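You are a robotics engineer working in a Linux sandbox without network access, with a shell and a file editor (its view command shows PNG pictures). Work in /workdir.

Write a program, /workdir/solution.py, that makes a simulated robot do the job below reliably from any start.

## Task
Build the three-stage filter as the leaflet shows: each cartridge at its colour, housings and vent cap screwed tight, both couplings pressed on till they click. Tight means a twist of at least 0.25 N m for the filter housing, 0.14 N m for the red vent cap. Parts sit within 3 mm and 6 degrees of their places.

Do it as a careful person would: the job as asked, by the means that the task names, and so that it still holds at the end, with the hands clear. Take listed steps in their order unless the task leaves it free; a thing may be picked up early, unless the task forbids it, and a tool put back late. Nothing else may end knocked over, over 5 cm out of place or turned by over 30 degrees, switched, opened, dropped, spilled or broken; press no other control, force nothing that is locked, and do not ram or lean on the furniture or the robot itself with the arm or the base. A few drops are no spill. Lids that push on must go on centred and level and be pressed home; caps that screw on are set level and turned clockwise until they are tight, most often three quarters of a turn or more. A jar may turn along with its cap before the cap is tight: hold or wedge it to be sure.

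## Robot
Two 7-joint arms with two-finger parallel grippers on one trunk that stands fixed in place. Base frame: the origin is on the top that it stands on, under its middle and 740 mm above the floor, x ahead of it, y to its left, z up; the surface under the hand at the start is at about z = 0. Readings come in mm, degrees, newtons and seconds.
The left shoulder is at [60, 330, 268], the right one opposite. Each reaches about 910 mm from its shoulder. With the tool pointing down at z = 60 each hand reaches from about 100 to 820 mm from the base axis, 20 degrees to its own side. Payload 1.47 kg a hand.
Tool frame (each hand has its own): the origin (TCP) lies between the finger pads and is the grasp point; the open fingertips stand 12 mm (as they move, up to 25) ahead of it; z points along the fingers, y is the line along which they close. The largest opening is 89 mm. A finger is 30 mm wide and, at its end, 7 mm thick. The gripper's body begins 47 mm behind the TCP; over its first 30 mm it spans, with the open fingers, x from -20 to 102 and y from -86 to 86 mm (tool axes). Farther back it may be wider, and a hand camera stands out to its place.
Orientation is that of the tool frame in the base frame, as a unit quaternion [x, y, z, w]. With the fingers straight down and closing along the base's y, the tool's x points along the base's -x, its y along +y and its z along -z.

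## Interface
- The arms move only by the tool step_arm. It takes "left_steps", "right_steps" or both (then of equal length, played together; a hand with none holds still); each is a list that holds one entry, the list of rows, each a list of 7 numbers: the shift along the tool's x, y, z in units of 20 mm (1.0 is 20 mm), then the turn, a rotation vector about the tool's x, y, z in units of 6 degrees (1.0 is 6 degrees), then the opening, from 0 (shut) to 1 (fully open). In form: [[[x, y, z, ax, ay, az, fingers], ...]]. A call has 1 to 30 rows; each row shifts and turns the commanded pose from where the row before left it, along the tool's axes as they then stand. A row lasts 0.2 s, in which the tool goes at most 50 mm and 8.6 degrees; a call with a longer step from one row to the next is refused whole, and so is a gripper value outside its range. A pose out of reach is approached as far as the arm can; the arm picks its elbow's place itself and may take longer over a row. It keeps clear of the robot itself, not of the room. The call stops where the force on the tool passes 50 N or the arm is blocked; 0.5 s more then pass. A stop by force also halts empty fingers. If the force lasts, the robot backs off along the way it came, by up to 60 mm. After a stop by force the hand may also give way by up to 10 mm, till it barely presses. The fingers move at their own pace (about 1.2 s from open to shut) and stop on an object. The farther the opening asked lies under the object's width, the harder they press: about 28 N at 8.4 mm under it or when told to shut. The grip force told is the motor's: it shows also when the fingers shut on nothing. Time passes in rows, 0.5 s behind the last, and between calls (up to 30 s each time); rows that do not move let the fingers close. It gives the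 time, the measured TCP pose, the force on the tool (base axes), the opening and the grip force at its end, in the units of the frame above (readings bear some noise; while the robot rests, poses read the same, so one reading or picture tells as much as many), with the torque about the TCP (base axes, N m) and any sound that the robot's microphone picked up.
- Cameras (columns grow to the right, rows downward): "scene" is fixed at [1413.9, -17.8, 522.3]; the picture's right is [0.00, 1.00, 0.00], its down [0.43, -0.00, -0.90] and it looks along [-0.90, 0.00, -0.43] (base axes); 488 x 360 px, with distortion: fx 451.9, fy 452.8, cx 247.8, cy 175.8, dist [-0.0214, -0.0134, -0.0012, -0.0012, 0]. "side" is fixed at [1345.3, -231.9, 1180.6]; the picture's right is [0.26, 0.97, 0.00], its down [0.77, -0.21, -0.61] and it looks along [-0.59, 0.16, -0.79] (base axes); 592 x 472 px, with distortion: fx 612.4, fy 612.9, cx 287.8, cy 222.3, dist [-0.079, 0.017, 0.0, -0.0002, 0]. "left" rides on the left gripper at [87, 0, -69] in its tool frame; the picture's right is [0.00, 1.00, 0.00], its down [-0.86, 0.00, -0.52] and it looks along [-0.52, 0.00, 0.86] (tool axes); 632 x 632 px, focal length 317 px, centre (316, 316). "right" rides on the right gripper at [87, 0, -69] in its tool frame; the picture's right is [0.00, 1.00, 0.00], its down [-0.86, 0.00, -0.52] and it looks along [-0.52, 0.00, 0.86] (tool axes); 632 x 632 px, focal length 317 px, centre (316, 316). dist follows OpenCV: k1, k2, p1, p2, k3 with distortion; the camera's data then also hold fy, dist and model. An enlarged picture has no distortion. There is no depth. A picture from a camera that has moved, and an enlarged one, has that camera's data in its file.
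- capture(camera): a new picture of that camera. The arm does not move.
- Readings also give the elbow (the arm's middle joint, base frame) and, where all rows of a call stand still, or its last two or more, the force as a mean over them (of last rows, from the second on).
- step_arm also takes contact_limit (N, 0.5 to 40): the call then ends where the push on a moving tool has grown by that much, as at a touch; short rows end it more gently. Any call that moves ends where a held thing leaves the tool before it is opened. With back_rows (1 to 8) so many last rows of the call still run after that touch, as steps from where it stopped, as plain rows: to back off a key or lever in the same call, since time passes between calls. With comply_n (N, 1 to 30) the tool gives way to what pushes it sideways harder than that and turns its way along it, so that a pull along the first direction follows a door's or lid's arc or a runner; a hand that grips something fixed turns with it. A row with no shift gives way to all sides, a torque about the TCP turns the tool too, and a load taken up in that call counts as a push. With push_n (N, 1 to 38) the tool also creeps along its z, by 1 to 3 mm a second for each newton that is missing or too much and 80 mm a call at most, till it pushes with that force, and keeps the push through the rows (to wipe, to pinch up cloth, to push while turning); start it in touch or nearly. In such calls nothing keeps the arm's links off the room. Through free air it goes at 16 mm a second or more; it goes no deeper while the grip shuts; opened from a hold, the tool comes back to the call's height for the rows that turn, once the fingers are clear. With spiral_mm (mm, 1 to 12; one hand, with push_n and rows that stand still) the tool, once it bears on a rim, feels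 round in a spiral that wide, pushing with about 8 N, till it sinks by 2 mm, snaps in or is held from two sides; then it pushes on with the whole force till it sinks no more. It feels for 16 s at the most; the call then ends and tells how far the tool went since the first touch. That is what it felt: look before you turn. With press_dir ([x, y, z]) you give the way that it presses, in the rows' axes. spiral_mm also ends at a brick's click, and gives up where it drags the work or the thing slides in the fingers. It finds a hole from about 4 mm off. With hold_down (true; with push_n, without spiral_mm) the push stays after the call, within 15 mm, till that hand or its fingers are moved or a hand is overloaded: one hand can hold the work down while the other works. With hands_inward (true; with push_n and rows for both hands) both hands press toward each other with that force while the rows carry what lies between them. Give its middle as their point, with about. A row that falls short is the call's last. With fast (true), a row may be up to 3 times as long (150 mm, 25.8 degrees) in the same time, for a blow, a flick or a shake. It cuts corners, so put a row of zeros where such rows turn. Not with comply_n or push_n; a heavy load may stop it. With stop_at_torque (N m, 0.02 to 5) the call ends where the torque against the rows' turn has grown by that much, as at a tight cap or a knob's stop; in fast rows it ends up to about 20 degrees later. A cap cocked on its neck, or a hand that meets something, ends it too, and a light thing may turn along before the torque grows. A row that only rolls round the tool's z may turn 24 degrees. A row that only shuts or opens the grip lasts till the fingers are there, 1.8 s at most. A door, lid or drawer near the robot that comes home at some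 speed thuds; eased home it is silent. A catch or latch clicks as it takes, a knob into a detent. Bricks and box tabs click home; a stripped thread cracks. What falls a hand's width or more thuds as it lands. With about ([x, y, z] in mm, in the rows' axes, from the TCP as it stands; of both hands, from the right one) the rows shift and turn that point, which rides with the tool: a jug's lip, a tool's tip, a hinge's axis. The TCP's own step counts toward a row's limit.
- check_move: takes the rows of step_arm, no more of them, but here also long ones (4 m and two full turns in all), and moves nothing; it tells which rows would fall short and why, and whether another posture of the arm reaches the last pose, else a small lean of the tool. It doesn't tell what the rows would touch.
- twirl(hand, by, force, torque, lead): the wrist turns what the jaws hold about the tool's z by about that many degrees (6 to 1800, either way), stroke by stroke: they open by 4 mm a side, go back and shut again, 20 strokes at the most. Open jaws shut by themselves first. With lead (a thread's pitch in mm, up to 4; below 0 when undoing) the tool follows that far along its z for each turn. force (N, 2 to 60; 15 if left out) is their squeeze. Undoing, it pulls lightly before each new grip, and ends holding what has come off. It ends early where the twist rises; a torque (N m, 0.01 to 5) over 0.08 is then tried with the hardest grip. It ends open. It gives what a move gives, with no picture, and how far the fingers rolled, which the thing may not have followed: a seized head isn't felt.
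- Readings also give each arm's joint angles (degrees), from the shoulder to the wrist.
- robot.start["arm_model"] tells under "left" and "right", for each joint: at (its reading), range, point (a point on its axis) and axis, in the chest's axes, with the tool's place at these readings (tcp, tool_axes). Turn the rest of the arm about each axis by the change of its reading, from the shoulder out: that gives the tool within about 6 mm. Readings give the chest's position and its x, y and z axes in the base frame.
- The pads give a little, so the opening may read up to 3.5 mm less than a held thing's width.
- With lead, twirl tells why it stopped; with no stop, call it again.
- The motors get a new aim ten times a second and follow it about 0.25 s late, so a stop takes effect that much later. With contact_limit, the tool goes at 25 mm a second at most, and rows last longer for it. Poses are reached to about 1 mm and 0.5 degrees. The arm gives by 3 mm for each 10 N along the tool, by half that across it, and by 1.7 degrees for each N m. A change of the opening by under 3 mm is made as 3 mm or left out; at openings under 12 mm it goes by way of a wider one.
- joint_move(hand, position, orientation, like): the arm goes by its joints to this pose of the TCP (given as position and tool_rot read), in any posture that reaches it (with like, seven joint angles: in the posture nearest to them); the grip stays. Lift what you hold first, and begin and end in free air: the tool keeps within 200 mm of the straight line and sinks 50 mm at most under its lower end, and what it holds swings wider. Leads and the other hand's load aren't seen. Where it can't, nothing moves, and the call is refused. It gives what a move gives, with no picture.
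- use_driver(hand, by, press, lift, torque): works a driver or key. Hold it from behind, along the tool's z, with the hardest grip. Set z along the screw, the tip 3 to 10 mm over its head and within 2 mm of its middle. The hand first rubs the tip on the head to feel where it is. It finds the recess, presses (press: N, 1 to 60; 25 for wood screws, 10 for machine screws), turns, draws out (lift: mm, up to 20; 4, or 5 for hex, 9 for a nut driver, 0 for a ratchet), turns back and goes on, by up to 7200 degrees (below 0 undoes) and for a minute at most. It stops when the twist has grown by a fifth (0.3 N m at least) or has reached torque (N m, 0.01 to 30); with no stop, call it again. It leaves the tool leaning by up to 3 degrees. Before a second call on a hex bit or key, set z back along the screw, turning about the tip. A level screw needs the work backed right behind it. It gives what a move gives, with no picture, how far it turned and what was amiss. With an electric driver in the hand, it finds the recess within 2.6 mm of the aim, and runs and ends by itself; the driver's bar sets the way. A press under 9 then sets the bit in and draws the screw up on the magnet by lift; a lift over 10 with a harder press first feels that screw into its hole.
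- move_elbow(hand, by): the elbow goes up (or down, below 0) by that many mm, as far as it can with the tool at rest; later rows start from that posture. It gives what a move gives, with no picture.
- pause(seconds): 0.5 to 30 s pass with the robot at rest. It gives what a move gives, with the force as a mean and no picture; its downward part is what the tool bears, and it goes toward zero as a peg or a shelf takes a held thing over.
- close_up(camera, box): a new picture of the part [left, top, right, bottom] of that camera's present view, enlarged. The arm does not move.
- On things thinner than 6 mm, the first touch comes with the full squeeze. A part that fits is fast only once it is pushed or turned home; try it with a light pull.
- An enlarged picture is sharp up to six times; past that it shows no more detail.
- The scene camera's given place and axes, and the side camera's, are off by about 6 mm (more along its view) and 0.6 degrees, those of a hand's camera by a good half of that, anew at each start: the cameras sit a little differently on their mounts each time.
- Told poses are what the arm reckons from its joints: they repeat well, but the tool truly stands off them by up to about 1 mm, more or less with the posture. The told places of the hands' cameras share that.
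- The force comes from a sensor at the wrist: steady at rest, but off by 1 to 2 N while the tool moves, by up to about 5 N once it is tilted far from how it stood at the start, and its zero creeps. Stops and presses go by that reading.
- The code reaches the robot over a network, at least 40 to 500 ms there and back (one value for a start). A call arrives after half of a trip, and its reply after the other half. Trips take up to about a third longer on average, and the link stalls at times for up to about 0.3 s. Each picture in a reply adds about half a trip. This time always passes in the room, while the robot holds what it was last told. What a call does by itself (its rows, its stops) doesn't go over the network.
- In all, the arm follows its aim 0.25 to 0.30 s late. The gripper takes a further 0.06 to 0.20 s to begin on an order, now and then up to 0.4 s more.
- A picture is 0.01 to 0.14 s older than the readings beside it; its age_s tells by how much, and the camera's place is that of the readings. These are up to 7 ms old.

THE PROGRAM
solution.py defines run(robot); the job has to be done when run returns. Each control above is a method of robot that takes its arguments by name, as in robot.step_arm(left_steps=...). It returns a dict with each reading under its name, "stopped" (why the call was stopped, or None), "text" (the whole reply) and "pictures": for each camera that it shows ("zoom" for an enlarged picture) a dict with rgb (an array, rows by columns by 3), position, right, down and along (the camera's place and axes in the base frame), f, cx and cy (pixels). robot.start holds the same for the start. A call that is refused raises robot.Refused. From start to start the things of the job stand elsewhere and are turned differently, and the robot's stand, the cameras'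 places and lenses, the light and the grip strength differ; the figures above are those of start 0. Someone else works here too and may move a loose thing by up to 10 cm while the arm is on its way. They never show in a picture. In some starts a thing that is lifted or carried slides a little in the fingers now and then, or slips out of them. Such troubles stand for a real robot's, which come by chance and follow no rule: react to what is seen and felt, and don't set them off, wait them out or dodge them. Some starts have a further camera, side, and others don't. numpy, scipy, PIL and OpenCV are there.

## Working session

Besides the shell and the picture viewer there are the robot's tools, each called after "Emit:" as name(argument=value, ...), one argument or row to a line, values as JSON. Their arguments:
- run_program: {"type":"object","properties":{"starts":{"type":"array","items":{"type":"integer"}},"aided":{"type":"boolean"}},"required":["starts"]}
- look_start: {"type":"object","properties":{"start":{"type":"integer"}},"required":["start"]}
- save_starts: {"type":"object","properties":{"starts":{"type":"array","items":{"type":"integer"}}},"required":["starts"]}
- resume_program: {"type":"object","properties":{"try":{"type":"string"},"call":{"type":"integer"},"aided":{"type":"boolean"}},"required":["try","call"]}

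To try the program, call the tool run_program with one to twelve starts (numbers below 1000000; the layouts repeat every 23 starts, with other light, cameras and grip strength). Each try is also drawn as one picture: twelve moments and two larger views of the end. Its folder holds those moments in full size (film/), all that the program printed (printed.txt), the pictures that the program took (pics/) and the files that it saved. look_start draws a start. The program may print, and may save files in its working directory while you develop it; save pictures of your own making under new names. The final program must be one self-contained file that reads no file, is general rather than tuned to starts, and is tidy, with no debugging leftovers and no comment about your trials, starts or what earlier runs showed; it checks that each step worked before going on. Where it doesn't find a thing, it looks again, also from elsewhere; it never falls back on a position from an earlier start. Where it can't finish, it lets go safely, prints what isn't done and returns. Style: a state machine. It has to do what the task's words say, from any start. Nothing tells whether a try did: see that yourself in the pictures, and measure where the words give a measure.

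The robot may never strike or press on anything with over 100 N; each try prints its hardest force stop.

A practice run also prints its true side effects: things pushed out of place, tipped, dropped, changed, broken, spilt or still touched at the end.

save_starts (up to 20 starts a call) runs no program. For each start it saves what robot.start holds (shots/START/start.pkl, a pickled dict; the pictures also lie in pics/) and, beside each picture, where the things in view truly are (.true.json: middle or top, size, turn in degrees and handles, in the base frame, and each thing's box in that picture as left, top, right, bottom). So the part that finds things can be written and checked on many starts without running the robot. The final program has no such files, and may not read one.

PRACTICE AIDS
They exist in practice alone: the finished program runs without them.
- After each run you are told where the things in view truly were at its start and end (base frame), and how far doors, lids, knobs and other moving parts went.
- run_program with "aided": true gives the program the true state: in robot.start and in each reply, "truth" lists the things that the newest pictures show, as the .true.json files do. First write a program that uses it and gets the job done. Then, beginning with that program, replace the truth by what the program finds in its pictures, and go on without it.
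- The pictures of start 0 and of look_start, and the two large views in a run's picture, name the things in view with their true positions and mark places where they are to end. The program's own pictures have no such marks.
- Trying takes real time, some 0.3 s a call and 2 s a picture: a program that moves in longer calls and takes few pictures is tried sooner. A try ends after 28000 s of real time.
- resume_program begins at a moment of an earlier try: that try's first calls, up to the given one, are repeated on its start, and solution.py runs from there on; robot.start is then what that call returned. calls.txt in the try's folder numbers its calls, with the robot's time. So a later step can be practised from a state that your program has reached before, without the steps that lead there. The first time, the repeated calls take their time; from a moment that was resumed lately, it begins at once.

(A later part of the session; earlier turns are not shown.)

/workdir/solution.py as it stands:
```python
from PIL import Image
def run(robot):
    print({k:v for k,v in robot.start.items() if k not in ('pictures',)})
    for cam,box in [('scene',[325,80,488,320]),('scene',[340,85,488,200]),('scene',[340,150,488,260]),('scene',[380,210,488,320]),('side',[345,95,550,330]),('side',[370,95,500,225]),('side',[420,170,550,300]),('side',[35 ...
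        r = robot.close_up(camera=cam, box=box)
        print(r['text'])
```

View /workdir/tmp/m1.png

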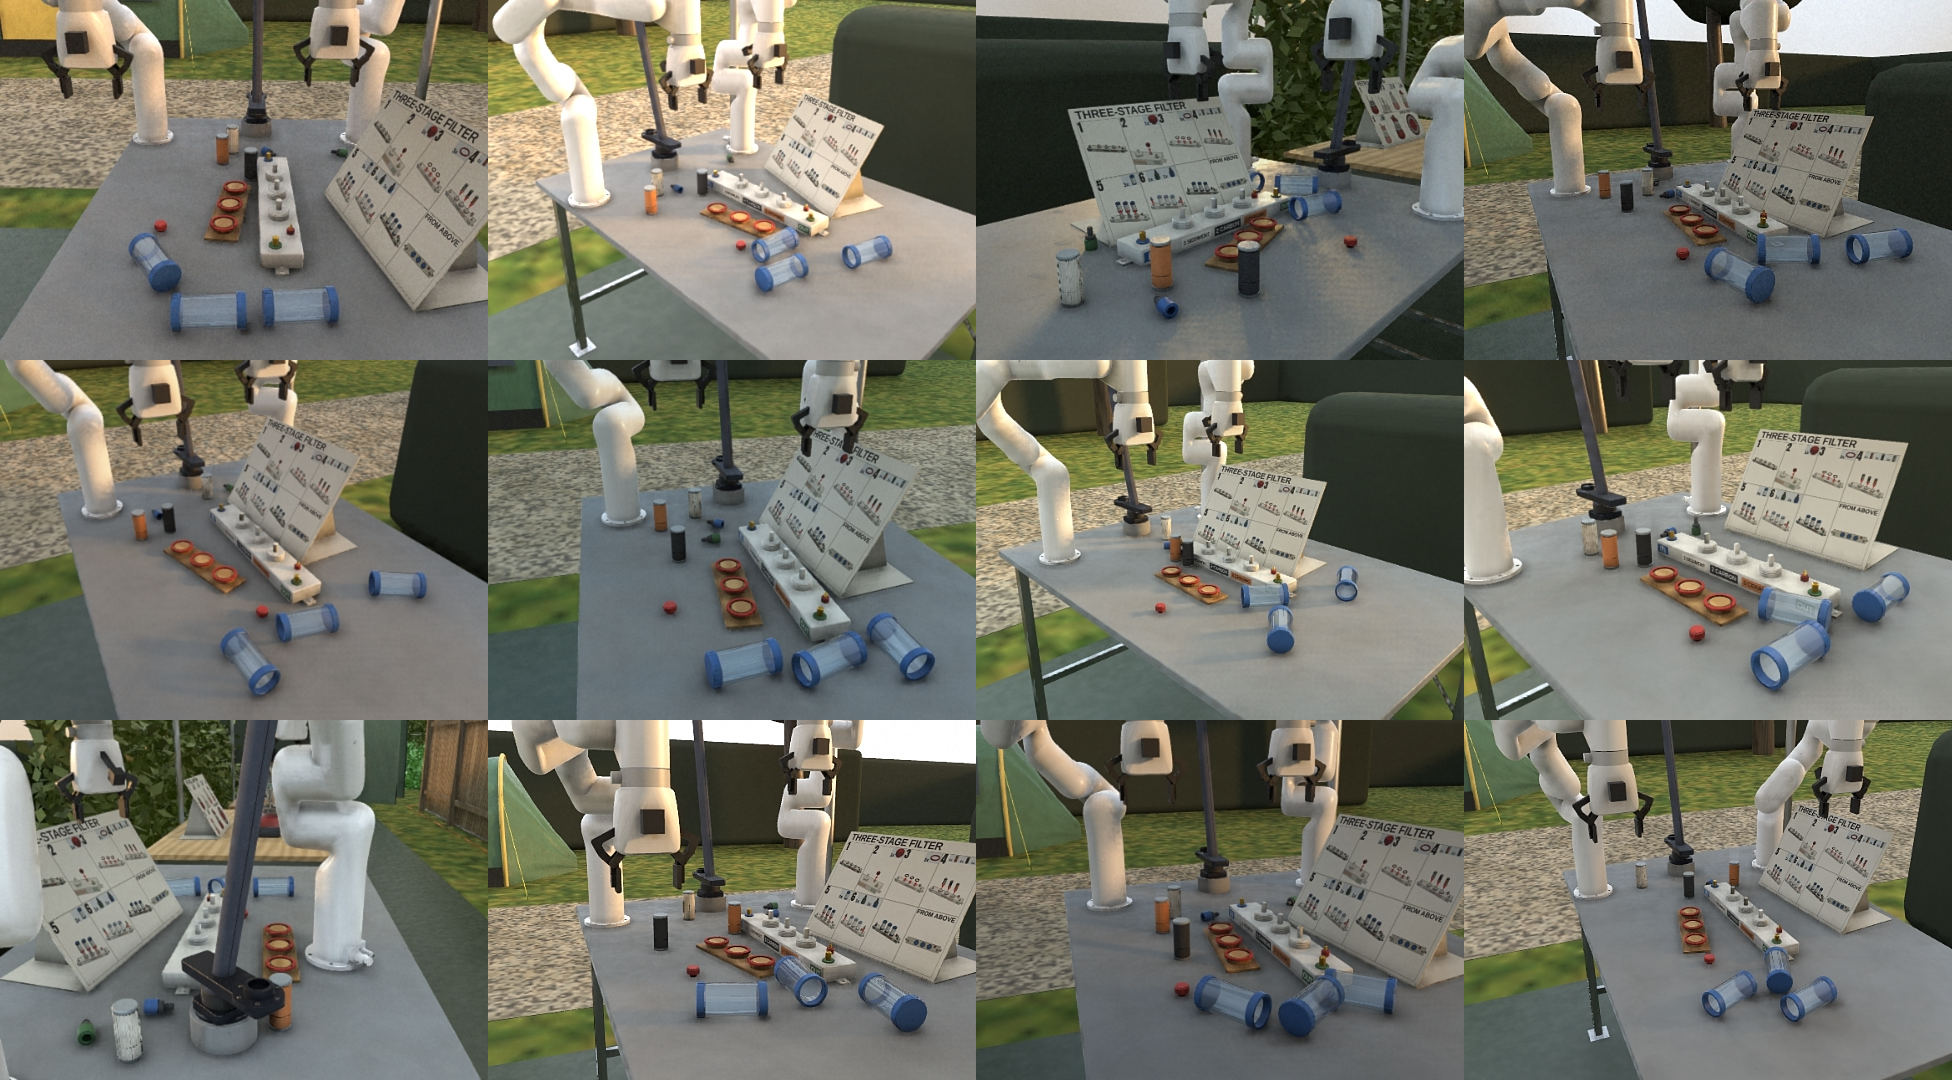

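View /workdir/tmp/m2.png

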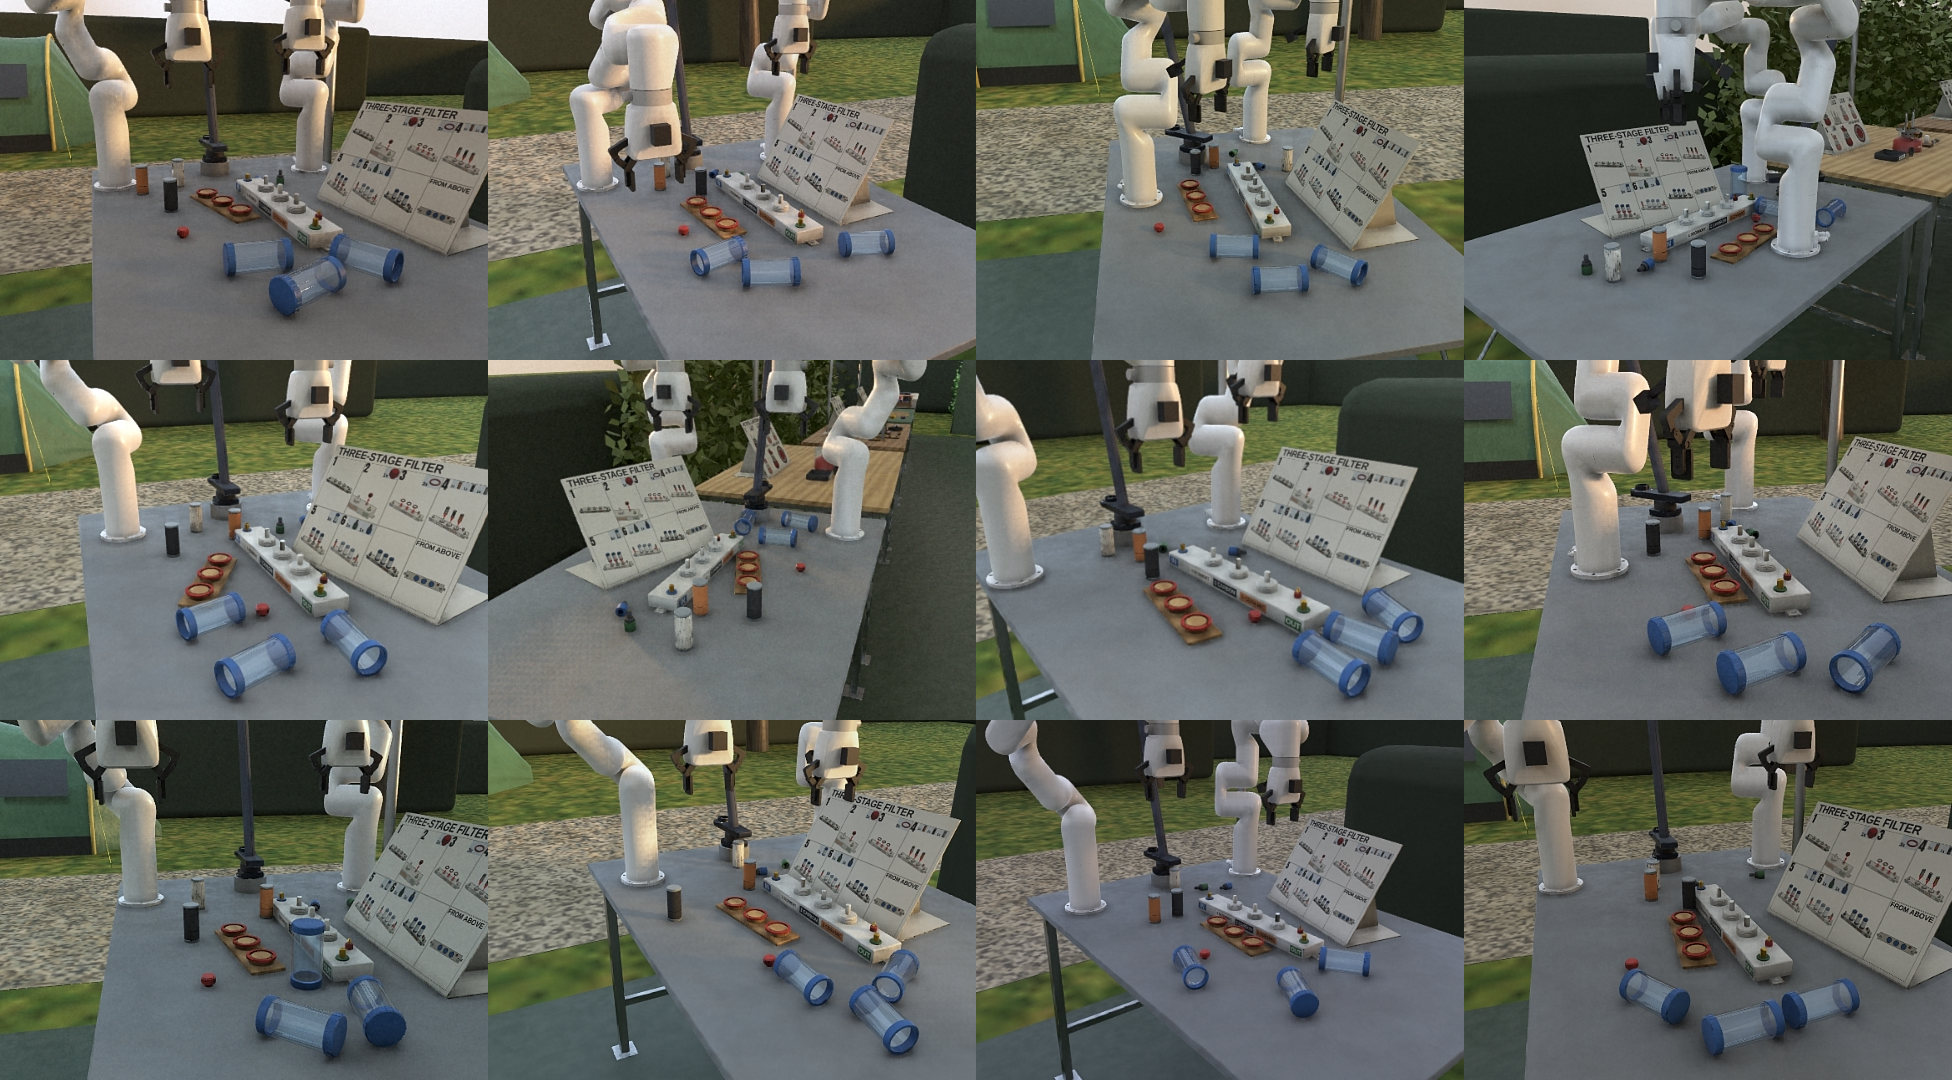

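```bash
cd /workdir; cat > tmp/truth.py <<'EOF'
import json,glob
def truth(s):
    T={}
    for f in sorted(glob.glob(f'/workdir/shots/{s}/pics/*.true.json')):
        for t in json.load(open(f))['things']:
            T[(t['name'],tuple(t['centre']))]=t
    return list(T.values())
if __name__=='__main__':
    for s in range(25):
        print('==',s, '; '.join(f"{t['name'].replace('cartridge','c').replace('hose coupling','cp').replace('filter ','')} {[int(v) for v in t['centre']]} y{int(t['yaw'])}{' T' if t['tilt'] else ''}" for t in sorted(truth(s),key=lambda t:t['name']) if 'ring' not in t['name']))
    S=set()
    for s in range(40):
        for t in truth(s): S.add((t['name'],tuple(t['size']),t['tilt'],tuple(t['foot_top_z'])))
    for x in sorted(S): print(x)
EOF
python3 tmp/truth.py
```

```text
== 0 black carbon c [345, -19, 42] y165; blue cp [197, 36, 13] y46 T; housing [857, 59, 29] y-76 T; housing [871, -83, 29] y-77 T; housing [745, -193, 29] y42 T; leaflet [615, 300, 133] y12; green cp [188, 241, 13] y-109 T; orange ceramic c [247, -98, 42] y-162; red vent cap [600, -209, 10] y-119; seal board [515, -66, 11] y-6; white sediment c [168, -73, 42] y154
== 1 black carbon c [272, -47, 42] y92; blue cp [196, -95, 13] y-177 T; housing [842, 13, 29] y83 T; housing [756, -208, 29] y-91 T; housing [665, -130, 29] y94 T; leaflet [484, 281, 133] y-19; green cp [135, 201, 13] y-27 T; orange ceramic c [266, -237, 42] y-71; red vent cap [589, -179, 10] y139; seal board [486, -85, 11] y9; white sediment c [177, -152, 42] y141
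== 2 black carbon c [668, 257, 42] y-149; blue cp [798, 201, 13] y-100 T; housing [208, -166, 29] y-85 T; housing [164, -14, 29] y-47 T; housing [278, 122, 29] y172 T; leaflet [495, -149, 133] y175; green cp [741, -96, 24] y-178; orange ceramic c [748, 137, 42] y112; red vent cap [389, 278, 10] y-46; seal board [518, 123, 11] y-161; white sediment c [877, 76, 42] y177
== 3 black carbon c [343, -222, 42] y-57; blue cp [280, -83, 13] y-75 T; housing [888, 122, 29] y88 T; housing [855, -180, 29] y21 T; housing [813, -45, 29] y-111 T; leaflet [539, 170, 133] y7; green cp [120, -59, 13] y-12 T; orange ceramic c [179, -246, 42] y-153; red vent cap [700, -214, 10] y-36; seal board [540, -119, 11] y-4; white sediment c [213, -120, 42] y8
== 4 black carbon c [290, -182, 42] y-156; blue cp [187, -191, 13] y-170 T; housing [807, 179, 29] y66 T; housing [841, -219, 29] y-167 T; housing [811, -72, 29] y86 T; leaflet [405, 144, 133] y0; green cp [111, 93, 13] y-165 T; orange ceramic c [290, -265, 42] y-93; red vent cap [726, -125, 10] y179; seal board [496, -166, 11] y16; white sediment c [132, 3, 42] y-23
== 5 black carbon c [353, -221, 42] y29; blue cp [190, -93, 13] y-129 T; housing [804, 76, 29] y-170 T; housing [803, -53, 29] y113 T; housing [773, -190, 29] y-78 T; leaflet [397, 146, 133] y5; green cp [285, -128, 13] y-88 T; orange ceramic c [170, -238, 42] y-85; red vent cap [563, -276, 10] y7; seal board [528, -135, 11] y-7; white sediment c [105, -130, 42] y-20
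== 6 black carbon c [386, -72, 42] y-168; blue cp [234, -19, 13] y44 T; housing [826, 116, 29] y130 T; housing [860, -203, 29] y-41 T; housing [725, -102, 29] y62 T; leaflet [465, 147, 133] y3; orange ceramic c [324, -71, 42] y76; red vent cap [572, -316, 10] y165; seal board [504, -167, 11] y-3; white sediment c [142, 31, 42] y-91
== 7 black carbon c [265, -65, 42] y179; blue cp [162, 86, 13] y-84 T; housing [736, 115, 29] y-81 T; housing [722, -144, 29] y97 T; housing [654, -38, 29] y28 T; leaflet [426, 344, 133] y1; green cp [194, 160, 24] y19; orange ceramic c [219, -125, 42] y73; red vent cap [569, -187, 10] y166; seal board [448, -94, 11] y-3; white sediment c [116, -115, 42] y8
== 8 black carbon c [84, -45, 42] y65; blue cp [114, 46, 13] y-129 T; housing [604, -293, 29] y72 T; housing [548, -419, 29] y-62 T; housing [431, -496, 29] y-119 T; leaflet [449, -4, 133] y-55; green cp [130, 162, 13] y-20 T; orange ceramic c [-39, -78, 42] y-85; red vent cap [354, -323, 10] y-78; white sediment c [44, 132, 42] y-12
== 9 black carbon c [353, -242, 42] y36; blue cp [173, 131, 13] y-71 T; housing [839, 30, 29] y3 T; housing [741, -214, 29] y-99 T; housing [705, -67, 29] y-176 T; leaflet [536, 271, 133] y7; green cp [77, 175, 13] y-81 T; orange ceramic c [287, -30, 42] y61; red vent cap [549, -222, 10] y-109; seal board [482, -99, 11] y13; white sediment c [103, -101, 42] y112
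== 10 black carbon c [494, -232, 42] y50; blue cp [282, -101, 13] y104 T; housing [792, -5, 29] y56 T; housing [808, -102, 29] y-49 T; housing [755, -217, 29] y-137 T; leaflet [559, 197, 133] y7; green cp [243, 148, 13] y-50 T; orange ceramic c [327, -236, 42] y108; red vent cap [654, -274, 10] y140; seal board [479, -122, 11] y-7; white sediment c [233, -183, 42] y-157
== 11 black carbon c [226, -52, 42] y143; blue cp [180, 36, 13] y-136 T; housing [880, -25, 29] y114 T; housing [798, -168, 29] y122 T; housing [756, -29, 29] y-16 T; leaflet [416, 319, 133] y5; green cp [148, -19, 24] y8; orange ceramic c [187, 126, 42] y125; red vent cap [624, -145, 10] y34; seal board [448, -123, 11] y-15; white sediment c [77, -168, 42] y14
== 12 black carbon c [348, -211, 42] y144; blue cp [192, 93, 13] y10 T; housing [792, 49, 29] y-141 T; housing [841, -89, 29] y-61 T; housing [725, -127, 29] y-88 T; leaflet [574, 305, 133] y7; green cp [203, 154, 24] y-33; orange ceramic c [171, -262, 42] y29; red vent cap [527, -218, 10] y-47; seal board [362, -81, 11] y13; white sediment c [121, -150, 42] y-27
== 13 black carbon c [278, -71, 42] y-79; blue cp [146, 35, 13] y131 T; housing [782, 118, 29] y-101 T; housing [792, -141, 29] y75 T; housing [682, -203, 29] y109 T; leaflet [426, 254, 133] y1; green cp [204, 83, 13] y-102 T; orange ceramic c [179, -166, 42] y-56; red vent cap [501, -215, 10] y-101; seal board [446, -115, 11] y4; white sediment c [74, -113, 42] y24
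== 14 black carbon c [82, -89, 42] y101; blue cp [231, 67, 13] y167 T; housing [699, -375, 29] y-177 T; housing [616, -497, 29] y-133 T; housing [464, -438, 29] y40 T; leaflet [589, -54, 133] y-40; green cp [90, 134, 13] y98 T; orange ceramic c [97, -6, 42] y-88; red vent cap [234, -448, 10] y47; seal board [206, -253, 11] y-40; white sediment c [319, 109, 42] y29
== 15 black carbon c [318, 468, 42] y-7; blue cp [442, 433, 13] y55 T; housing [153, -94, 57] y-132; housing [-92, 146, 29] y-119 T; housing [65, 95, 29] y-30 T; leaflet [430, 28, 133] y-144; green cp [574, 433, 24] y-101; orange ceramic c [408, 376, 42] y-155; red vent cap [130, 130, 10] y-23; white sediment c [509, 470, 42] y140
== 16 black carbon c [263, -228, 42] y-112; blue cp [185, 189, 13] y-11 T; housing [804, -49, 29] y-173 T; housing [803, -217, 29] y117 T; housing [640, -238, 29] y113 T; leaflet [559, 188, 133] y14; green cp [212, 93, 24] y-16; orange ceramic c [207, -42, 42] y132; red vent cap [626, -133, 10] y16; seal board [446, -183, 11] y-31; white sediment c [108, -127, 42] y-14
== 17 black carbon c [687, 222, 42] y-122; blue cp [767, -71, 13] y-161 T; housing [131, 4, 29] y-161 T; housing [60, 175, 29] y87 T; housing [232, 148, 29] y104 T; leaflet [460, -192, 133] y160; green cp [828, -13, 24] y-160; orange ceramic c [712, 102, 42] y-45; red vent cap [402, 262, 10] y-100; seal board [467, 131, 11] y-160; white sediment c [849, 127, 42] y-164
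== 18 black carbon c [272, -76, 42] y-14; blue cp [298, 172, 13] y38 T; housing [760, 151, 29] y165 T; housing [768, 39, 29] y18 T; housing [779, -59, 29] y-176 T; leaflet [449, 326, 133] y-3; green cp [133, 42, 13] y145 T; orange ceramic c [159, -42, 42] y-86; red vent cap [578, -30, 10] y-180; seal board [450, -121, 11] y-11; white sediment c [67, -91, 42] y19
== 19 black carbon c [101, -187, 42] y-87; blue cp [158, 104, 13] y102 T; housing [672, -436, 29] y89 T; housing [550, -524, 29] y-110 T; housing [406, -494, 29] y-107 T; leaflet [565, 31, 133] y-46; green cp [243, 56, 13] y143 T; orange ceramic c [141, -17, 42] y119; red vent cap [359, -422, 10] y120; seal board [306, -248, 11] y-44; white sediment c [106, 162, 42] y151
== 20 black carbon c [404, -222, 42] y138; blue cp [256, 119, 13] y-19 T; housing [825, 5, 29] y-2 T; housing [844, -114, 29] y56 T; housing [665, -45, 57] y-6; leaflet [563, 256, 133] y1; green cp [258, 232, 13] y8 T; orange ceramic c [278, -19, 42] y-20; red vent cap [637, -216, 10] y-125; seal board [486, -116, 11] y8; white sediment c [164, -179, 42] y116
== 21 black carbon c [348, -339, 42] y120; blue cp [177, -6, 13] y-107 T; housing [808, -68, 29] y128 T; housing [895, -183, 29] y-179 T; housing [734, -230, 29] y-170 T; leaflet [463, 142, 133] y4; green cp [144, 108, 13] y154 T; orange ceramic c [256, -81, 42] y-98; red vent cap [633, -241, 10] y-24; seal board [446, -170, 11] y8; white sediment c [85, -28, 42] y-5
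== 22 black carbon c [290, -136, 42] y151; blue cp [183, 135, 13] y-88 T; housing [824, -17, 29] y44 T; housing [851, -206, 29] y-20 T; housing [626, -321, 29] y169 T; leaflet [564, 237, 133] y-14; green cp [137, 62, 13] y-108 T; orange ceramic c [289, -214, 42] y-177; red vent cap [568, -237, 10] y-24; seal board [513, -98, 11] y-5; white sediment c [93, -17, 42] y-22
== 23 black carbon c [345, -19, 42] y165; blue cp [197, 36, 13] y46 T; housing [857, 59, 29] y-76 T; housing [871, -83, 29] y-77 T; housing [745, -193, 29] y42 T; leaflet [615, 300, 133] y12; green cp [188, 241, 13] y-109 T; orange ceramic c [247, -98, 42] y-162; red vent cap [600, -209, 10] y-119; seal board [515, -66, 11] y-6; white sediment c [168, -73, 42] y154
== 24 black carbon c [272, -47, 42] y92; blue cp [196, -95, 13] y-177 T; housing [842, 13, 29] y83 T; housing [756, -208, 29] y-91 T; housing [665, -130, 29] y94 T; leaflet [484, 281, 133] y-19; green cp [135, 201, 13] y-27 T; orange ceramic c [266, -237, 42] y-71; red vent cap [589, -179, 10] y139; seal board [486, -85, 11] y9; white sediment c [177, -152, 42] y141
('black carbon cartridge', (35.0, 35.0, 84.0), 0, (0.0, 84.0))
('blue hose coupling', (25.0, 25.0, 47.0), 90, (-4.0, 29.0))
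('blue hose coupling', (25.0, 25.0, 47.0), 90, (0.0, 25.0))
('filter housing', (57.0, 57.0, 114.0), 0, (0.0, 114.0))
('filter housing', (57.0, 57.0, 114.0), 90, (0.0, 57.0))
('filter leaflet', (420.0, 193.0, 265.0), 0, (0.0, 265.0))
('green hose coupling', (25.0, 25.0, 47.0), 0, (0.0, 47.0))
('green hose coupling', (25.0, 25.0, 47.0), 90, (0.0, 25.0))
('orange ceramic cartridge', (35.0, 35.0, 84.0), 0, (0.0, 84.0))
('red seal ring', (58.0, 58.0, 5.0), 0, (18.0, 23.0))
('red vent cap', (25.0, 25.0, 20.0), 0, (0.0, 20.0))
('seal board', (250.0, 70.0, 22.0), 0, (0.0, 22.0))
('white sediment cartridge', (35.0, 35.0, 84.0), 0, (0.0, 84.0))
```

```bash
cd /workdir; cat > tmp/lib0.py <<'EOF'
import numpy as np, time, cv2
from scipy.spatial.transform import Rotation as Rot
def Rz(a): return Rot.from_euler('z',a,degrees=True).as_matrix()
DOWN=np.diag([-1.,1,-1])
def down(yaw,tilt=0):
    return Rz(yaw)@DOWN@Rot.from_euler('y',tilt,degrees=True).as_matrix()
class H:
    def __init__(s,robot):
        s.r=robot; s.last=dict(robot.start); s.op={'left':1.,'right':1.}
    def pose(s,h):
        return np.array(s.last[h+'_position']),Rot.from_quat(s.last[h+'_tool_rot']).as_matrix()
    def call(s,name,**k):
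        t=time.time()
        r=getattr(s.r,name)(**k); s.last.update(r)
        h=k.get('hand') or ('left' if 'left_steps' in k else 'right')
        if name not in('close_up','capture'):
            print(name,{a:b for a,b in k.items() if 'steps' not in a},'->',r.get('stopped'),list(r.get('pictures',{})),r.get('t'),r.get(h+'_position'),'F',r.get(h+'_contact_force'),'T',r.get(h+'_torque'),'op',r.get(h+'_opening'),r.get(h+'_gripper_force'),'J',r.get(h+'_joint angles'),'|',[l for l in r['text'].split('\n') if not l.startswith(('left_','right_','chest','t:'))])
        return r
    def rows(s,h,p,R,op=None,v=40,w=8):
        p0,R0=s.pose(h)
        if op is not None: s.op[h]=op
        rv=Rot.from_matrix(R0.T@R).as_rotvec()
        n=max(1,int(np.ceil(max(np.linalg.norm(p-p0)/v,np.degrees(np.linalg.norm(rv))/w))))
        rows=[];Rc=R0
        for i in range(n):
            rows.append([float(x) for x in list(Rc.T@(p-p0)/n/20)+list(np.degrees(rv)/n/6)+[s.op[h]]])
            Rc=Rc@Rot.from_rotvec(rv/n).as_matrix()
        return rows
    def go(s,h,p,R=None,op=None,v=40,w=8,**k):
        if R is None: R=s.pose(h)[1]
        rows=s.rows(h,np.array(p,float),R,op,v,w)
        while rows:
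            r=s.call('step_arm',**{h+'_steps':[rows[:30]]},**k); rows=rows[30:]
            if r['stopped']: break
        return r
    def grip(s,h,op):
        s.op[h]=op
        return s.call('step_arm',**{h+'_steps':[[[0,0,0,0,0,0,op]]]})
    def lookat(s,h,pt,R,d):
        al=R@np.array([-0.5177,0,0.8555]); c=np.array(pt)-al*d
        return s.go(h,c-R@np.array([87,0,-69.]),R)
    def proj(s,h,pt):
        p,R=s.pose(h); c=p+R@np.array([87,0,-69.]); q=R.T@(np.array(pt)-c)
        x,y,z=q[1],q@[-.8555,0,-.5177],q@[-.5177,0,.8555]
        return 316+317*x/z,316+317*y/z,z
    def zoom(s,h,pt,half):
        u,v,z=s.proj(h,pt); w=half*317/z
        return s.call('close_up',camera=h,box=[int(max(0,u-w)),int(max(0,v-w)),int(min(632,u+w)),int(min(632,v+w))])
EOF
cat tmp/lib0.py > solution.py; cat >> solution.py <<'EOF'
def run(robot):
    a=H(robot)
    # start 0: leaflet centre 615,300 yaw 12
    r=a.go('right',[500,-150,300],down(90))
    print(r['text']); print({k:type(v) for k,v in r.items()})
    r=a.go('left',[300,400,400],down(0))
    r=a.go('right',[620,0,280],down(102,-25))
    r=a.call('capture',camera='right')
    print(r['text']); print({k:type(v) for k,v in r.items()})
    c=np.array([615,300,133.]); ex=Rz(12)[:,0]; ey=Rz(12)[:,1]
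    for i in range(4):
        for z,dy in((190,10),(70,-60)):
            a.zoom('right',c+ex*(-157+105*i)+ey*dy+[0,0,z-133],75)
    r=robot.check_move(right_steps=[[[0,0,30,0,0,0,1]]]); print(r)
EOF
```

```text
(no output)
```

Emit:
run_program(
  starts=[0],
)

```text
start 0: the program ran to its end; ended at 11 s after 13 calls; force stops 0; side effects: none; picture: runs/004_start0/film.png
truly, at the start (base frame, mm): red seal ring middle [430.0, -57.0, 21.0], turned -6.0 degrees; white sediment cartridge middle [168.0, -73.0, 42.0], turned 154.0 degrees; red seal ring middle [515.0, -66.0, 21.0], turned -6.0 degrees; black carbon cartridge middle [345.0, -19.0, 42.0], turned 165.0 degrees; red seal ring middle [599.0, -75.0, 21.0], turned -6.0 degrees; orange ceramic cartridge middle [247.0, -98.0, 42.0], turned -162.0 degrees; filter housing middle [857.0, 59.0, 29.0], turned -76.0 degrees; filter housing middle [871.0, -83.0, 29.0], turned -77.0 degrees; filter housing middle [745.0, -193.0, 29.0], turned 42.0 degrees; blue hose coupling middle [197.0, 36.0, 13.0], turned 46.0 degrees; green hose coupling middle [188.0, 241.0, 13.0], turned -109.0 degrees; red vent cap middle [600.0, -209.0, 10.0], turned -119.0 degrees; filter leaflet middle [615.0, 300.0, 133.0], turned 12.0 degrees; seal board middle [515.0, -66.0, 11.0], turned -6.0 degrees
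truly, at the end (base frame, mm): red seal ring middle [430.0, -57.0, 21.0], turned -6.0 degrees; white sediment cartridge middle [168.0, -73.0, 42.0], turned 154.0 degrees; red seal ring middle [515.0, -66.0, 21.0], turned -6.0 degrees; black carbon cartridge middle [345.0, -19.0, 42.0], turned 165.0 degrees; red seal ring middle [599.0, -75.0, 21.0], turned -6.0 degrees; orange ceramic cartridge middle [247.0, -98.0, 42.0], turned -162.0 degrees; filter housing middle [857.0, 59.0, 29.0], turned -76.0 degrees; filter housing middle [871.0, -83.0, 29.0], turned -77.0 degrees; filter housing middle [745.0, -193.0, 29.0], turned 42.0 degrees; blue hose coupling middle [197.0, 36.0, 13.0], turned 46.0 degrees; green hose coupling middle [188.0, 241.0, 13.0], turned -109.0 degrees; red vent cap middle [600.0, -209.0, 10.0], turned -119.0 degrees; seal board middle [515.0, -66.0, 11.0], turned -6.0 degrees
t_contact_force: [0.1, -0.2, 0.2]
right_torque: [0.02, 0.01, 0.01]
right_opening: 88.8
right_gripper_force: 0.2
right_joint angles: [152.9, -97.8, -37.4, 99.7, -90.5, 143.1, -175.3]
right_elbow: [337.9, -436.0, 270.0]
right hand out of reach, approached as far as the arm can: row 9 (row 9: joint 7 at its end (1 is at the shoulder); short by 8.0 mm and 4.0 degrees)
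right joints allow a turn about the tool's z of: [350.0, 0.0]
chest position: [0.1, -0.0, 267.9]
chest axes: [[1.0, 0.0, 0.0], [0.0, 1.0, 0.0], [0.0, 0.0, 1.0]]
{'stopped': <class 'NoneType'>, 'text': <class 'str'>, 't': <class 'float'>, 'left_position': <class 'list'>, 'left_tool_rot': <class 'list'>, 'left_contact_force': <class 'list'>, 'left_torque': <class 'list'>, 'left_opening': <class 'float'>, 'left_gripper_force': <class 'float'>, 'left_joint angles': <class 'list'>, 'left_elbow': <class 'list'>, 'right_position': <class 'list'>, 'right_tool_rot': <class 'list'>, 'right_contact_force': <class 'list'>, 'right_torque': <class 'list'>, 'right_opening': <class 'float'>, 'right_gripper_force': <class 'float'>, 'right_joint angles': <class 'list'>, 'right_elbow': <class 'list'>, 'right hand out of reach, approached as far as the arm can': <class 'str'>, "right joints allow a turn about the tool's z of": <class 'list'>, 'chest position': <class 'list'>, 'chest axes': <class 'list'>, 'pictures': <class 'dict'>}
step_arm {} -> None [] 5.9 [299.9, 400.1, 399.9] F [0.1, 0.1, -0.4] T [-0.01, 0.01, 0.0] op 88.8 0.1 J [49.6, -56.4, -30.1, 121.2, -26.2, 109.0, -157.3] | ["left joints allow a turn about the tool's z of: [80.0, -360.0]"]
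step_arm {} -> None [] 6.9 [514.1, -200.6, 296.4] F [-0.2, -0.2, -0.1] T [0.03, -0.01, 0.0] op 88.8 0.0 J [152.0, -96.9, -38.6, 99.3, -89.0, 141.6, -175.1] | ['right hand out of reach, approached as far as the arm can: row 1 (row 1: joint 7 at its end (1 is at the shoulder); short by 37.0 mm and 7.0 degrees)', "right joints allow a turn about the tool's z of: [350.0, 0.0]"]
taken
{'stopped': <class 'NoneType'>, 'text': <class 'str'>, 'taken': <class 'str'>, 'pictures': <class 'dict'>}
{'stopped': None, 'text': 'right hand would fall short: row 1 (row 1: joint 7 at its end (1 is at the shoulder); short by 557.0 mm and 0.0 degrees; another posture of the arm reaches the last pose)', 'right hand would fall short': 'row 1 (row 1: joint 7 at its end (1 is at the shoulder); short by 557.0 mm and 0.0 degrees; another posture of the arm reaches the last pose)', 'pictures': {}}
```

```bash
cd /workdir; d=$(ls -d runs/* | tail -1); cat $d/printed.txt; ls $d/pics; cat $d/calls.txt
```

```text
step_arm {} -> None [] 3.4 [514.0, -202.4, 296.2] F [0.1, -0.2, 0.2] T [0.02, 0.01, 0.01] op 88.8 0.2 J [152.9, -97.8, -37.4, 99.7, -90.5, 143.1, -175.3] | ['right hand out of reach, approached as far as the arm can: row 9 (row 9: joint 7 at its end (1 is at the shoulder); short by 8.0 mm and 4.0 degrees)', "right joints allow a turn about the tool's z of: [350.0, 0.0]"]
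t: 3.4
left_position: [437.1, 152.2, 287.3]
left_tool_rot: [0.0, 1.0, 0.0, 0.001]
left_contact_force: [-0.1, 0.0, -0.1]
left_torque: [0.0, 0.0, 0.0]
left_opening: 88.8
left_gripper_force: 0.1
left_joint angles: [68.2, -15.5, -38.3, 119.6, -10.0, 72.9, -146.2]
left_elbow: [76.0, 378.2, 560.9]
right_position: [514.0, -202.4, 296.2]
right_tool_rot: [-0.527, 0.85, -0.002, 0.001]
right_contact_force: [0.1, -0.2, 0.2]
right_torque: [0.02, 0.01, 0.01]
right_opening: 88.8
right_gripper_force: 0.2
right_joint angles: [152.9, -97.8, -37.4, 99.7, -90.5, 143.1, -175.3]
right_elbow: [337.9, -436.0, 270.0]
right hand out of reach, approached as far as the arm can: row 9 (row 9: joint 7 at its end (1 is at the shoulder); short by 8.0 mm and 4.0 degrees)
right joints allow a turn about the tool's z of: [350.0, 0.0]
chest position: [0.1, -0.0, 267.9]
chest axes: [[1.0, 0.0, 0.0], [0.0, 1.0, 0.0], [0.0, 0.0, 1.0]]
{'stopped': <class 'NoneType'>, 'text': <class 'str'>, 't': <class 'float'>, 'left_position': <class 'list'>, 'left_tool_rot': <class 'list'>, 'left_contact_force': <class 'list'>, 'left_torque': <class 'list'>, 'left_opening': <class 'float'>, 'left_gripper_force': <class 'float'>, 'left_joint angles': <class 'list'>, 'left_elbow': <class 'list'>, 'right_position': <class 'list'>, 'right_tool_rot': <class 'list'>, 'right_contact_force': <class 'list'>, 'right_torque': <class 'list'>, 'right_opening': <class 'float'>, 'right_gripper_force': <class 'float'>, 'right_joint angles': <class 'list'>, 'right_elbow': <class 'list'>, 'right hand out of reach, approached as far as the arm can': <class 'str'>, "right joints allow a turn about the tool's z of": <class 'list'>, 'chest position': <class 'list'>, 'chest axes': <class 'list'>, 'pictures': <class 'dict'>}
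step_arm {} -> None [] 5.9 [299.9, 400.1, 399.9] F [0.1, 0.1, -0.4] T [-0.01, 0.01, 0.0] op 88.8 0.1 J [49.6, -56.4, -30.1, 121.2, -26.2, 109.0, -157.3] | ["left joints allow a turn about the tool's z of: [80.0, -360.0]"]
step_arm {} -> None [] 6.9 [514.1, -200.6, 296.4] F [-0.2, -0.2, -0.1] T [0.03, -0.01, 0.0] op 88.8 0.0 J [152.0, -96.9, -38.6, 99.3, -89.0, 141.6, -175.1] | ['right hand out of reach, approached as far as the arm can: row 1 (row 1: joint 7 at its end (1 is at the shoulder); short by 37.0 mm and 7.0 degrees)', "right joints allow a turn about the tool's z of: [350.0, 0.0]"]
taken
{'stopped': <class 'NoneType'>, 'text': <class 'str'>, 'taken': <class 'str'>, 'pictures': <class 'dict'>}
{'stopped': None, 'text': 'right hand would fall short: row 1 (row 1: joint 7 at its end (1 is at the shoulder); short by 557.0 mm and 0.0 degrees; another posture of the arm reaches the last pose)', 'right hand would fall short': 'row 1 (row 1: joint 7 at its end (1 is at the shoulder); short by 557.0 mm and 0.0 degrees; another posture of the arm reaches the last pose)', 'pictures': {}}
000_left.json
000_left.png
000_right.json
000_right.png
000_scene.json
000_scene.png
000_side.json
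000_side.png
005_right.json
005_right.png
006_zoom.json
006_zoom.png
007_zoom.json
007_zoom.png
008_zoom.json
008_zoom.png
009_zoom.json
009_zoom.png
010_zoom.json
010_zoom.png
011_zoom.json
011_zoom.png
012_zoom.json
012_zoom.png
013_zoom.json
013_zoom.png
1 3.4 s step_arm
2 5.9 s step_arm
3 6.9 s step_arm
4 7.2 s capture
5 7.6 s close_up
6 8.1 s close_up
7 8.5 s close_up
8 8.9 s close_up
9 9.4 s close_up
10 9.8 s close_up
11 10.2 s close_up
12 10.7 s close_up
13 11.2 s check_move
```

```bash
cd /workdir; cat > tmp/kin_test.py <<'EOF'
import numpy as np, pickle
from scipy.spatial.transform import Rotation as Rot
np.set_printoptions(precision=3,suppress=True,linewidth=160)
def fk(m,q):
    R=np.eye(3);t=np.zeros(3);P=[];A=[]
    for i in range(7):
        a=np.array(m['axis'][i]);a=a/np.linalg.norm(a);p=np.array(m['point'][i])
        P.append(R@p+t);A.append(R@a)
        Ri=Rot.from_rotvec(a*np.radians(q[i]-m['at'][i])).as_matrix()
        t=R@(p-Ri@p)+t;R=R@Ri
    return R@np.array(m['tcp'])+t,R@np.array(m['tool_axes']).T,np.array(P),np.array(A)
for s in (0,1,8,15):
    d=pickle.load(open(f'shots/{s}/start.pkl','rb'))
    for h in('left','right'):
        m=d['arm_model'][h]
        p,R,P,A=fk(m,np.zeros(7))
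        print(s,h,p,R.T.ravel()); 
        if s==0: print(np.c_[P,A])
        print('  at start',fk(m,d[h+'_joint angles'])[0]+[0,0,268]-d[h+'_position'], fk(m,d[h+'_joint angles'])[2][3]+[0,0,268]-d[h+'_elbow'])
d=pickle.load(open(f'shots/0/start.pkl','rb'))
print(fk(d['arm_model']['right'],[152.9, -97.8, -37.4, 99.7, -90.5, 143.1, -175.3])[0]+[0,0,268]-[514.0, -202.4, 296.2])
print(fk(d['arm_model']['left'],[49.6, -56.4, -30.1, 121.2, -26.2, 109.0, -157.3])[0]+[0,0,268]-[299.9, 400.1, 399.9])
for s in range(23):
    d=pickle.load(open(f'shots/{s}/start.pkl','rb')); print(s,d['left_joint angles'],d['right_joint angles'],d['left_tool_rot'],d['right_tool_rot'])
EOF
python3 tmp/kin_test.py; python3 -c "
import numpy,scipy,cv2,sys;print(numpy.__version__,scipy.__version__,cv2.__version__,sys.version)"; pip list 2>/dev/null; which gcc g++ cc
```

```text
0 left [-41.084 329.969 882.311] [-1.  0.  0. -0. -1. -0.  0. -0.  1.]
[[ 60.    330.      0.      0.      0.     -1.   ]
 [ 60.    330.      0.      0.      1.      0.   ]
 [ 60.    329.967 293.054   0.     -0.     -1.   ]
 [112.498 330.005 293.003   0.      1.      0.   ]
 [ 34.928 329.956 635.557   0.      0.     -1.   ]
 [ 34.928 329.956 635.557   0.      1.      0.   ]
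 [-41.052 329.977 732.511  -0.      0.     -1.   ]]
  at start [ 0.07  -0.425  0.407] [-0.32   0.221  0.381]
0 right [ -40.999 -330.065  882.334] [-1. -0. -0.  0. -1.  0. -0.  0.  1.]
[[  60.    -330.       0.       0.       0.       1.   ]
 [  60.    -330.       0.       0.       1.       0.   ]
 [  60.059 -330.018  293.003   -0.       0.       1.   ]
 [ 112.517 -330.078  292.998    0.       1.      -0.   ]
 [  34.96  -330.017  635.564   -0.      -0.       1.   ]
 [  34.96  -330.017  635.564    0.       1.      -0.   ]
 [ -40.993 -330.041  732.634   -0.       0.       1.   ]]
  at start [-0.186 -0.468 -0.278] [-0.479  0.237 -0.512]
1 left [-40.98  330.073 882.321] [-1.  0.  0. -0. -1.  0.  0. -0.  1.]
  at start [-0.386  0.395 -0.218] [-0.068  0.109  0.031]
1 right [ -40.927 -330.025  882.357] [-1. -0.  0.  0. -1. -0.  0. -0.  1.]
  at start [ 0.044 -0.04   0.238] [ 0.126 -0.388  0.23 ]
8 left [-40.963 329.92  882.166] [-1.  0. -0. -0. -1.  0. -0.  0.  1.]
  at start [-0.262  0.063  0.007] [0.047 0.19  0.181]
8 right [ -40.906 -330.058  882.464] [-1.  0.  0. -0. -1. -0.  0. -0.  1.]
  at start [-0.461 -0.391 -0.299] [0.209 0.532 0.09 ]
15 left [-40.883 330.069 882.371] [-1. -0.  0.  0. -1. -0.  0. -0.  1.]
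  at start [ 0.145 -0.156  0.159] [ 0.364  0.172 -0.281]
15 right [ -41.034 -329.902  882.232] [-1.  0. -0. -0. -1.  0. -0.  0.  1.]
  at start [ 0.34  -0.059  0.327] [ 0.183 -0.254 -0.189]
[-0.011 -0.248 -0.016]
[-0.104  0.171  0.261]
0 [68.2, -15.6, -38.3, 119.6, -10.1, 72.9, -146.2] [104.8, -39.6, -81.7, 102.2, -39.3, 85.8, -150.9] [0.0, 1.0, 0.0, 0.001] [0.001, 1.0, 0.0, 0.001]
1 [61.4, -27.0, -23.3, 120.5, -10.4, 84.7, -138.6] [59.0, -28.3, -21.8, 122.9, -10.4, 83.8, -139.6] [0.0, 1.0, 0.0, 0.0] [-0.003, 1.0, -0.002, 0.001]
2 [32.3, -30.0, -15.4, 129.8, -7.8, 79.4, -159.6] [46.3, -8.3, -17.1, 116.5, -2.6, 71.4, -149.8] [0.0, 1.0, 0.0, 0.0] [0.0, 1.0, 0.0, 0.0]
3 [39.8, -12.2, -13.4, 121.2, -3.0, 70.7, -152.3] [91.5, -45.6, -57.5, 122.2, -37.1, 87.3, -134.1] [0.001, 1.0, 0.0, 0.0] [0.0, 1.0, 0.0, 0.0]
4 [46.6, -12.6, -7.4, 106.9, -1.5, 85.6, -140.6] [78.8, -34.3, -45.9, 122.4, -24.1, 83.6, -138.7] [0.0, 1.0, -0.001, 0.0] [0.001, 1.0, -0.001, 0.0]
5 [28.5, -3.4, 2.6, 112.7, 0.2, 70.6, -149.0] [62.3, -39.0, -24.7, 124.8, -15.3, 91.5, -137.8] [0.0, 1.0, 0.0, 0.0] [0.0, 1.0, 0.0, 0.0]
6 [49.4, -17.3, -11.5, 117.1, -3.5, 79.9, -141.2] [75.6, -40.5, -42.2, 122.3, -25.9, 90.0, -139.0] [0.002, 1.0, 0.001, 0.0] [0.0, 1.0, 0.001, 0.0]
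7 [61.3, -25.2, -22.9, 119.6, -9.6, 84.0, -138.6] [58.6, -19.8, -19.4, 111.4, -6.4, 87.4, -139.4] [0.0, 1.0, 0.0, 0.0] [0.0, 1.0, 0.001, 0.0]
8 [29.1, 13.0, 14.9, 93.0, -3.4, 74.5, -135.4] [-64.1, -26.4, 27.7, 114.3, 11.9, 89.5, 141.0] [0.0, 1.0, 0.0, 0.0] [0.0, 1.0, 0.0, 0.0]
9 [54.1, -22.7, -16.9, 114.6, -6.3, 87.3, -141.3] [-37.8, 38.4, 54.4, 81.0, -31.3, 76.5, -162.0] [0.0, 1.0, -0.001, -0.001] [0.0, 1.0, 0.0, 0.0]
10 [40.0, -11.3, -0.8, 115.0, -0.2, 76.3, -140.7] [72.2, -45.2, -41.3, 127.8, -28.0, 89.4, -139.1] [0.0, 1.0, 0.0, 0.0] [0.0, 1.0, 0.0, 0.0]
11 [-54.3, 38.3, 91.9, 87.8, -38.3, 93.0, -144.1] [103.7, -27.9, -85.2, 96.2, -27.9, 86.7, -159.0] [-0.001, 1.0, 0.0, 0.0] [0.001, 1.0, 0.0, 0.001]
12 [61.3, -24.3, -22.7, 119.3, -9.2, 83.5, -138.6] [61.3, -29.4, -24.4, 127.4, -11.9, 80.0, -138.2] [0.001, 1.0, 0.0, 0.0] [0.0, 1.0, 0.0, 0.0]
13 [53.1, -31.7, -18.5, 122.4, -9.5, 88.1, -142.2] [36.5, 37.3, -52.1, 81.1, 29.6, 75.8, 163.0] [-0.002, 1.0, 0.0, -0.002] [0.0, 1.0, 0.001, 0.0]
14 [30.3, 10.7, 11.1, 79.9, -2.0, 89.6, -138.8] [-55.8, -34.6, 29.1, 125.2, 16.1, 86.0, 147.7] [0.0, 1.0, 0.0, 0.0] [-0.001, 1.0, 0.0, 0.0]
15 [-46.9, -21.4, 9.6, 113.4, 3.3, 87.6, 141.8] [44.6, 2.2, 3.2, 101.1, -0.2, 76.6, -132.2] [0.001, 1.0, 0.002, 0.0] [0.0, 1.0, 0.0, 0.0]
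16 [47.9, -14.6, -9.5, 121.7, -2.5, 72.7, -140.6] [62.6, -39.2, -24.8, 123.8, -15.3, 92.6, -137.8] [0.001, 1.0, 0.0, 0.0] [0.0, 1.0, 0.001, 0.0]
17 [48.0, -31.9, -14.9, 121.3, -7.8, 89.7, -144.7] [48.7, -21.2, -12.4, 114.4, -4.4, 86.4, -142.7] [0.0, 1.0, 0.0, 0.0] [0.0, 1.0, 0.0, 0.0]
18 [62.8, -38.6, -25.0, 124.8, -15.3, 91.0, -137.6] [47.3, -17.9, -10.6, 124.3, -3.4, 73.3, -141.7] [0.001, 1.0, 0.0, 0.001] [0.0, 1.0, 0.0, 0.0]
19 [51.4, -6.5, 2.3, 99.6, 0.4, 86.8, -126.2] [-75.5, -18.1, 45.2, 119.3, 13.2, 74.0, 144.6] [-0.001, 1.0, -0.001, 0.0] [0.0, 1.0, -0.001, 0.0]
20 [49.4, -23.7, -14.1, 123.7, -5.8, 79.4, -142.4] [105.9, -37.6, -80.6, 96.7, -37.1, 90.4, -152.5] [0.0, 1.0, 0.0, 0.0] [0.001, 1.0, 0.0, 0.0]
21 [27.9, 5.8, 10.3, 100.2, -1.1, 74.0, -141.6] [72.9, -43.8, -41.7, 127.1, -27.5, 88.7, -139.0] [0.0, 1.0, -0.001, 0.0] [0.001, 1.0, 0.0, 0.0]
22 [40.2, -10.8, -12.9, 118.0, -2.5, 72.6, -151.6] [62.7, -36.1, -24.4, 121.4, -14.1, 92.2, -138.0] [0.0, 1.0, 0.0, 0.0] [0.0, 1.0, 0.0, 0.0]
2.3.5 1.16.1 4.12.0 3.13.15 (main, Aug  5 2026, 12:25:43) [GCC 15.3.0]which: no gcc in (/usr/local/sbin:/usr/local/bin:/usr/sbin:/usr/bin:/sbin:/bin)
which: no g++ in (/usr/local/sbin:/usr/local/bin:/usr/sbin:/usr/bin:/sbin:/bin)
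which: no cc in (/usr/local/sbin:/usr/local/bin:/usr/sbin:/usr/bin:/sbin:/bin)
```

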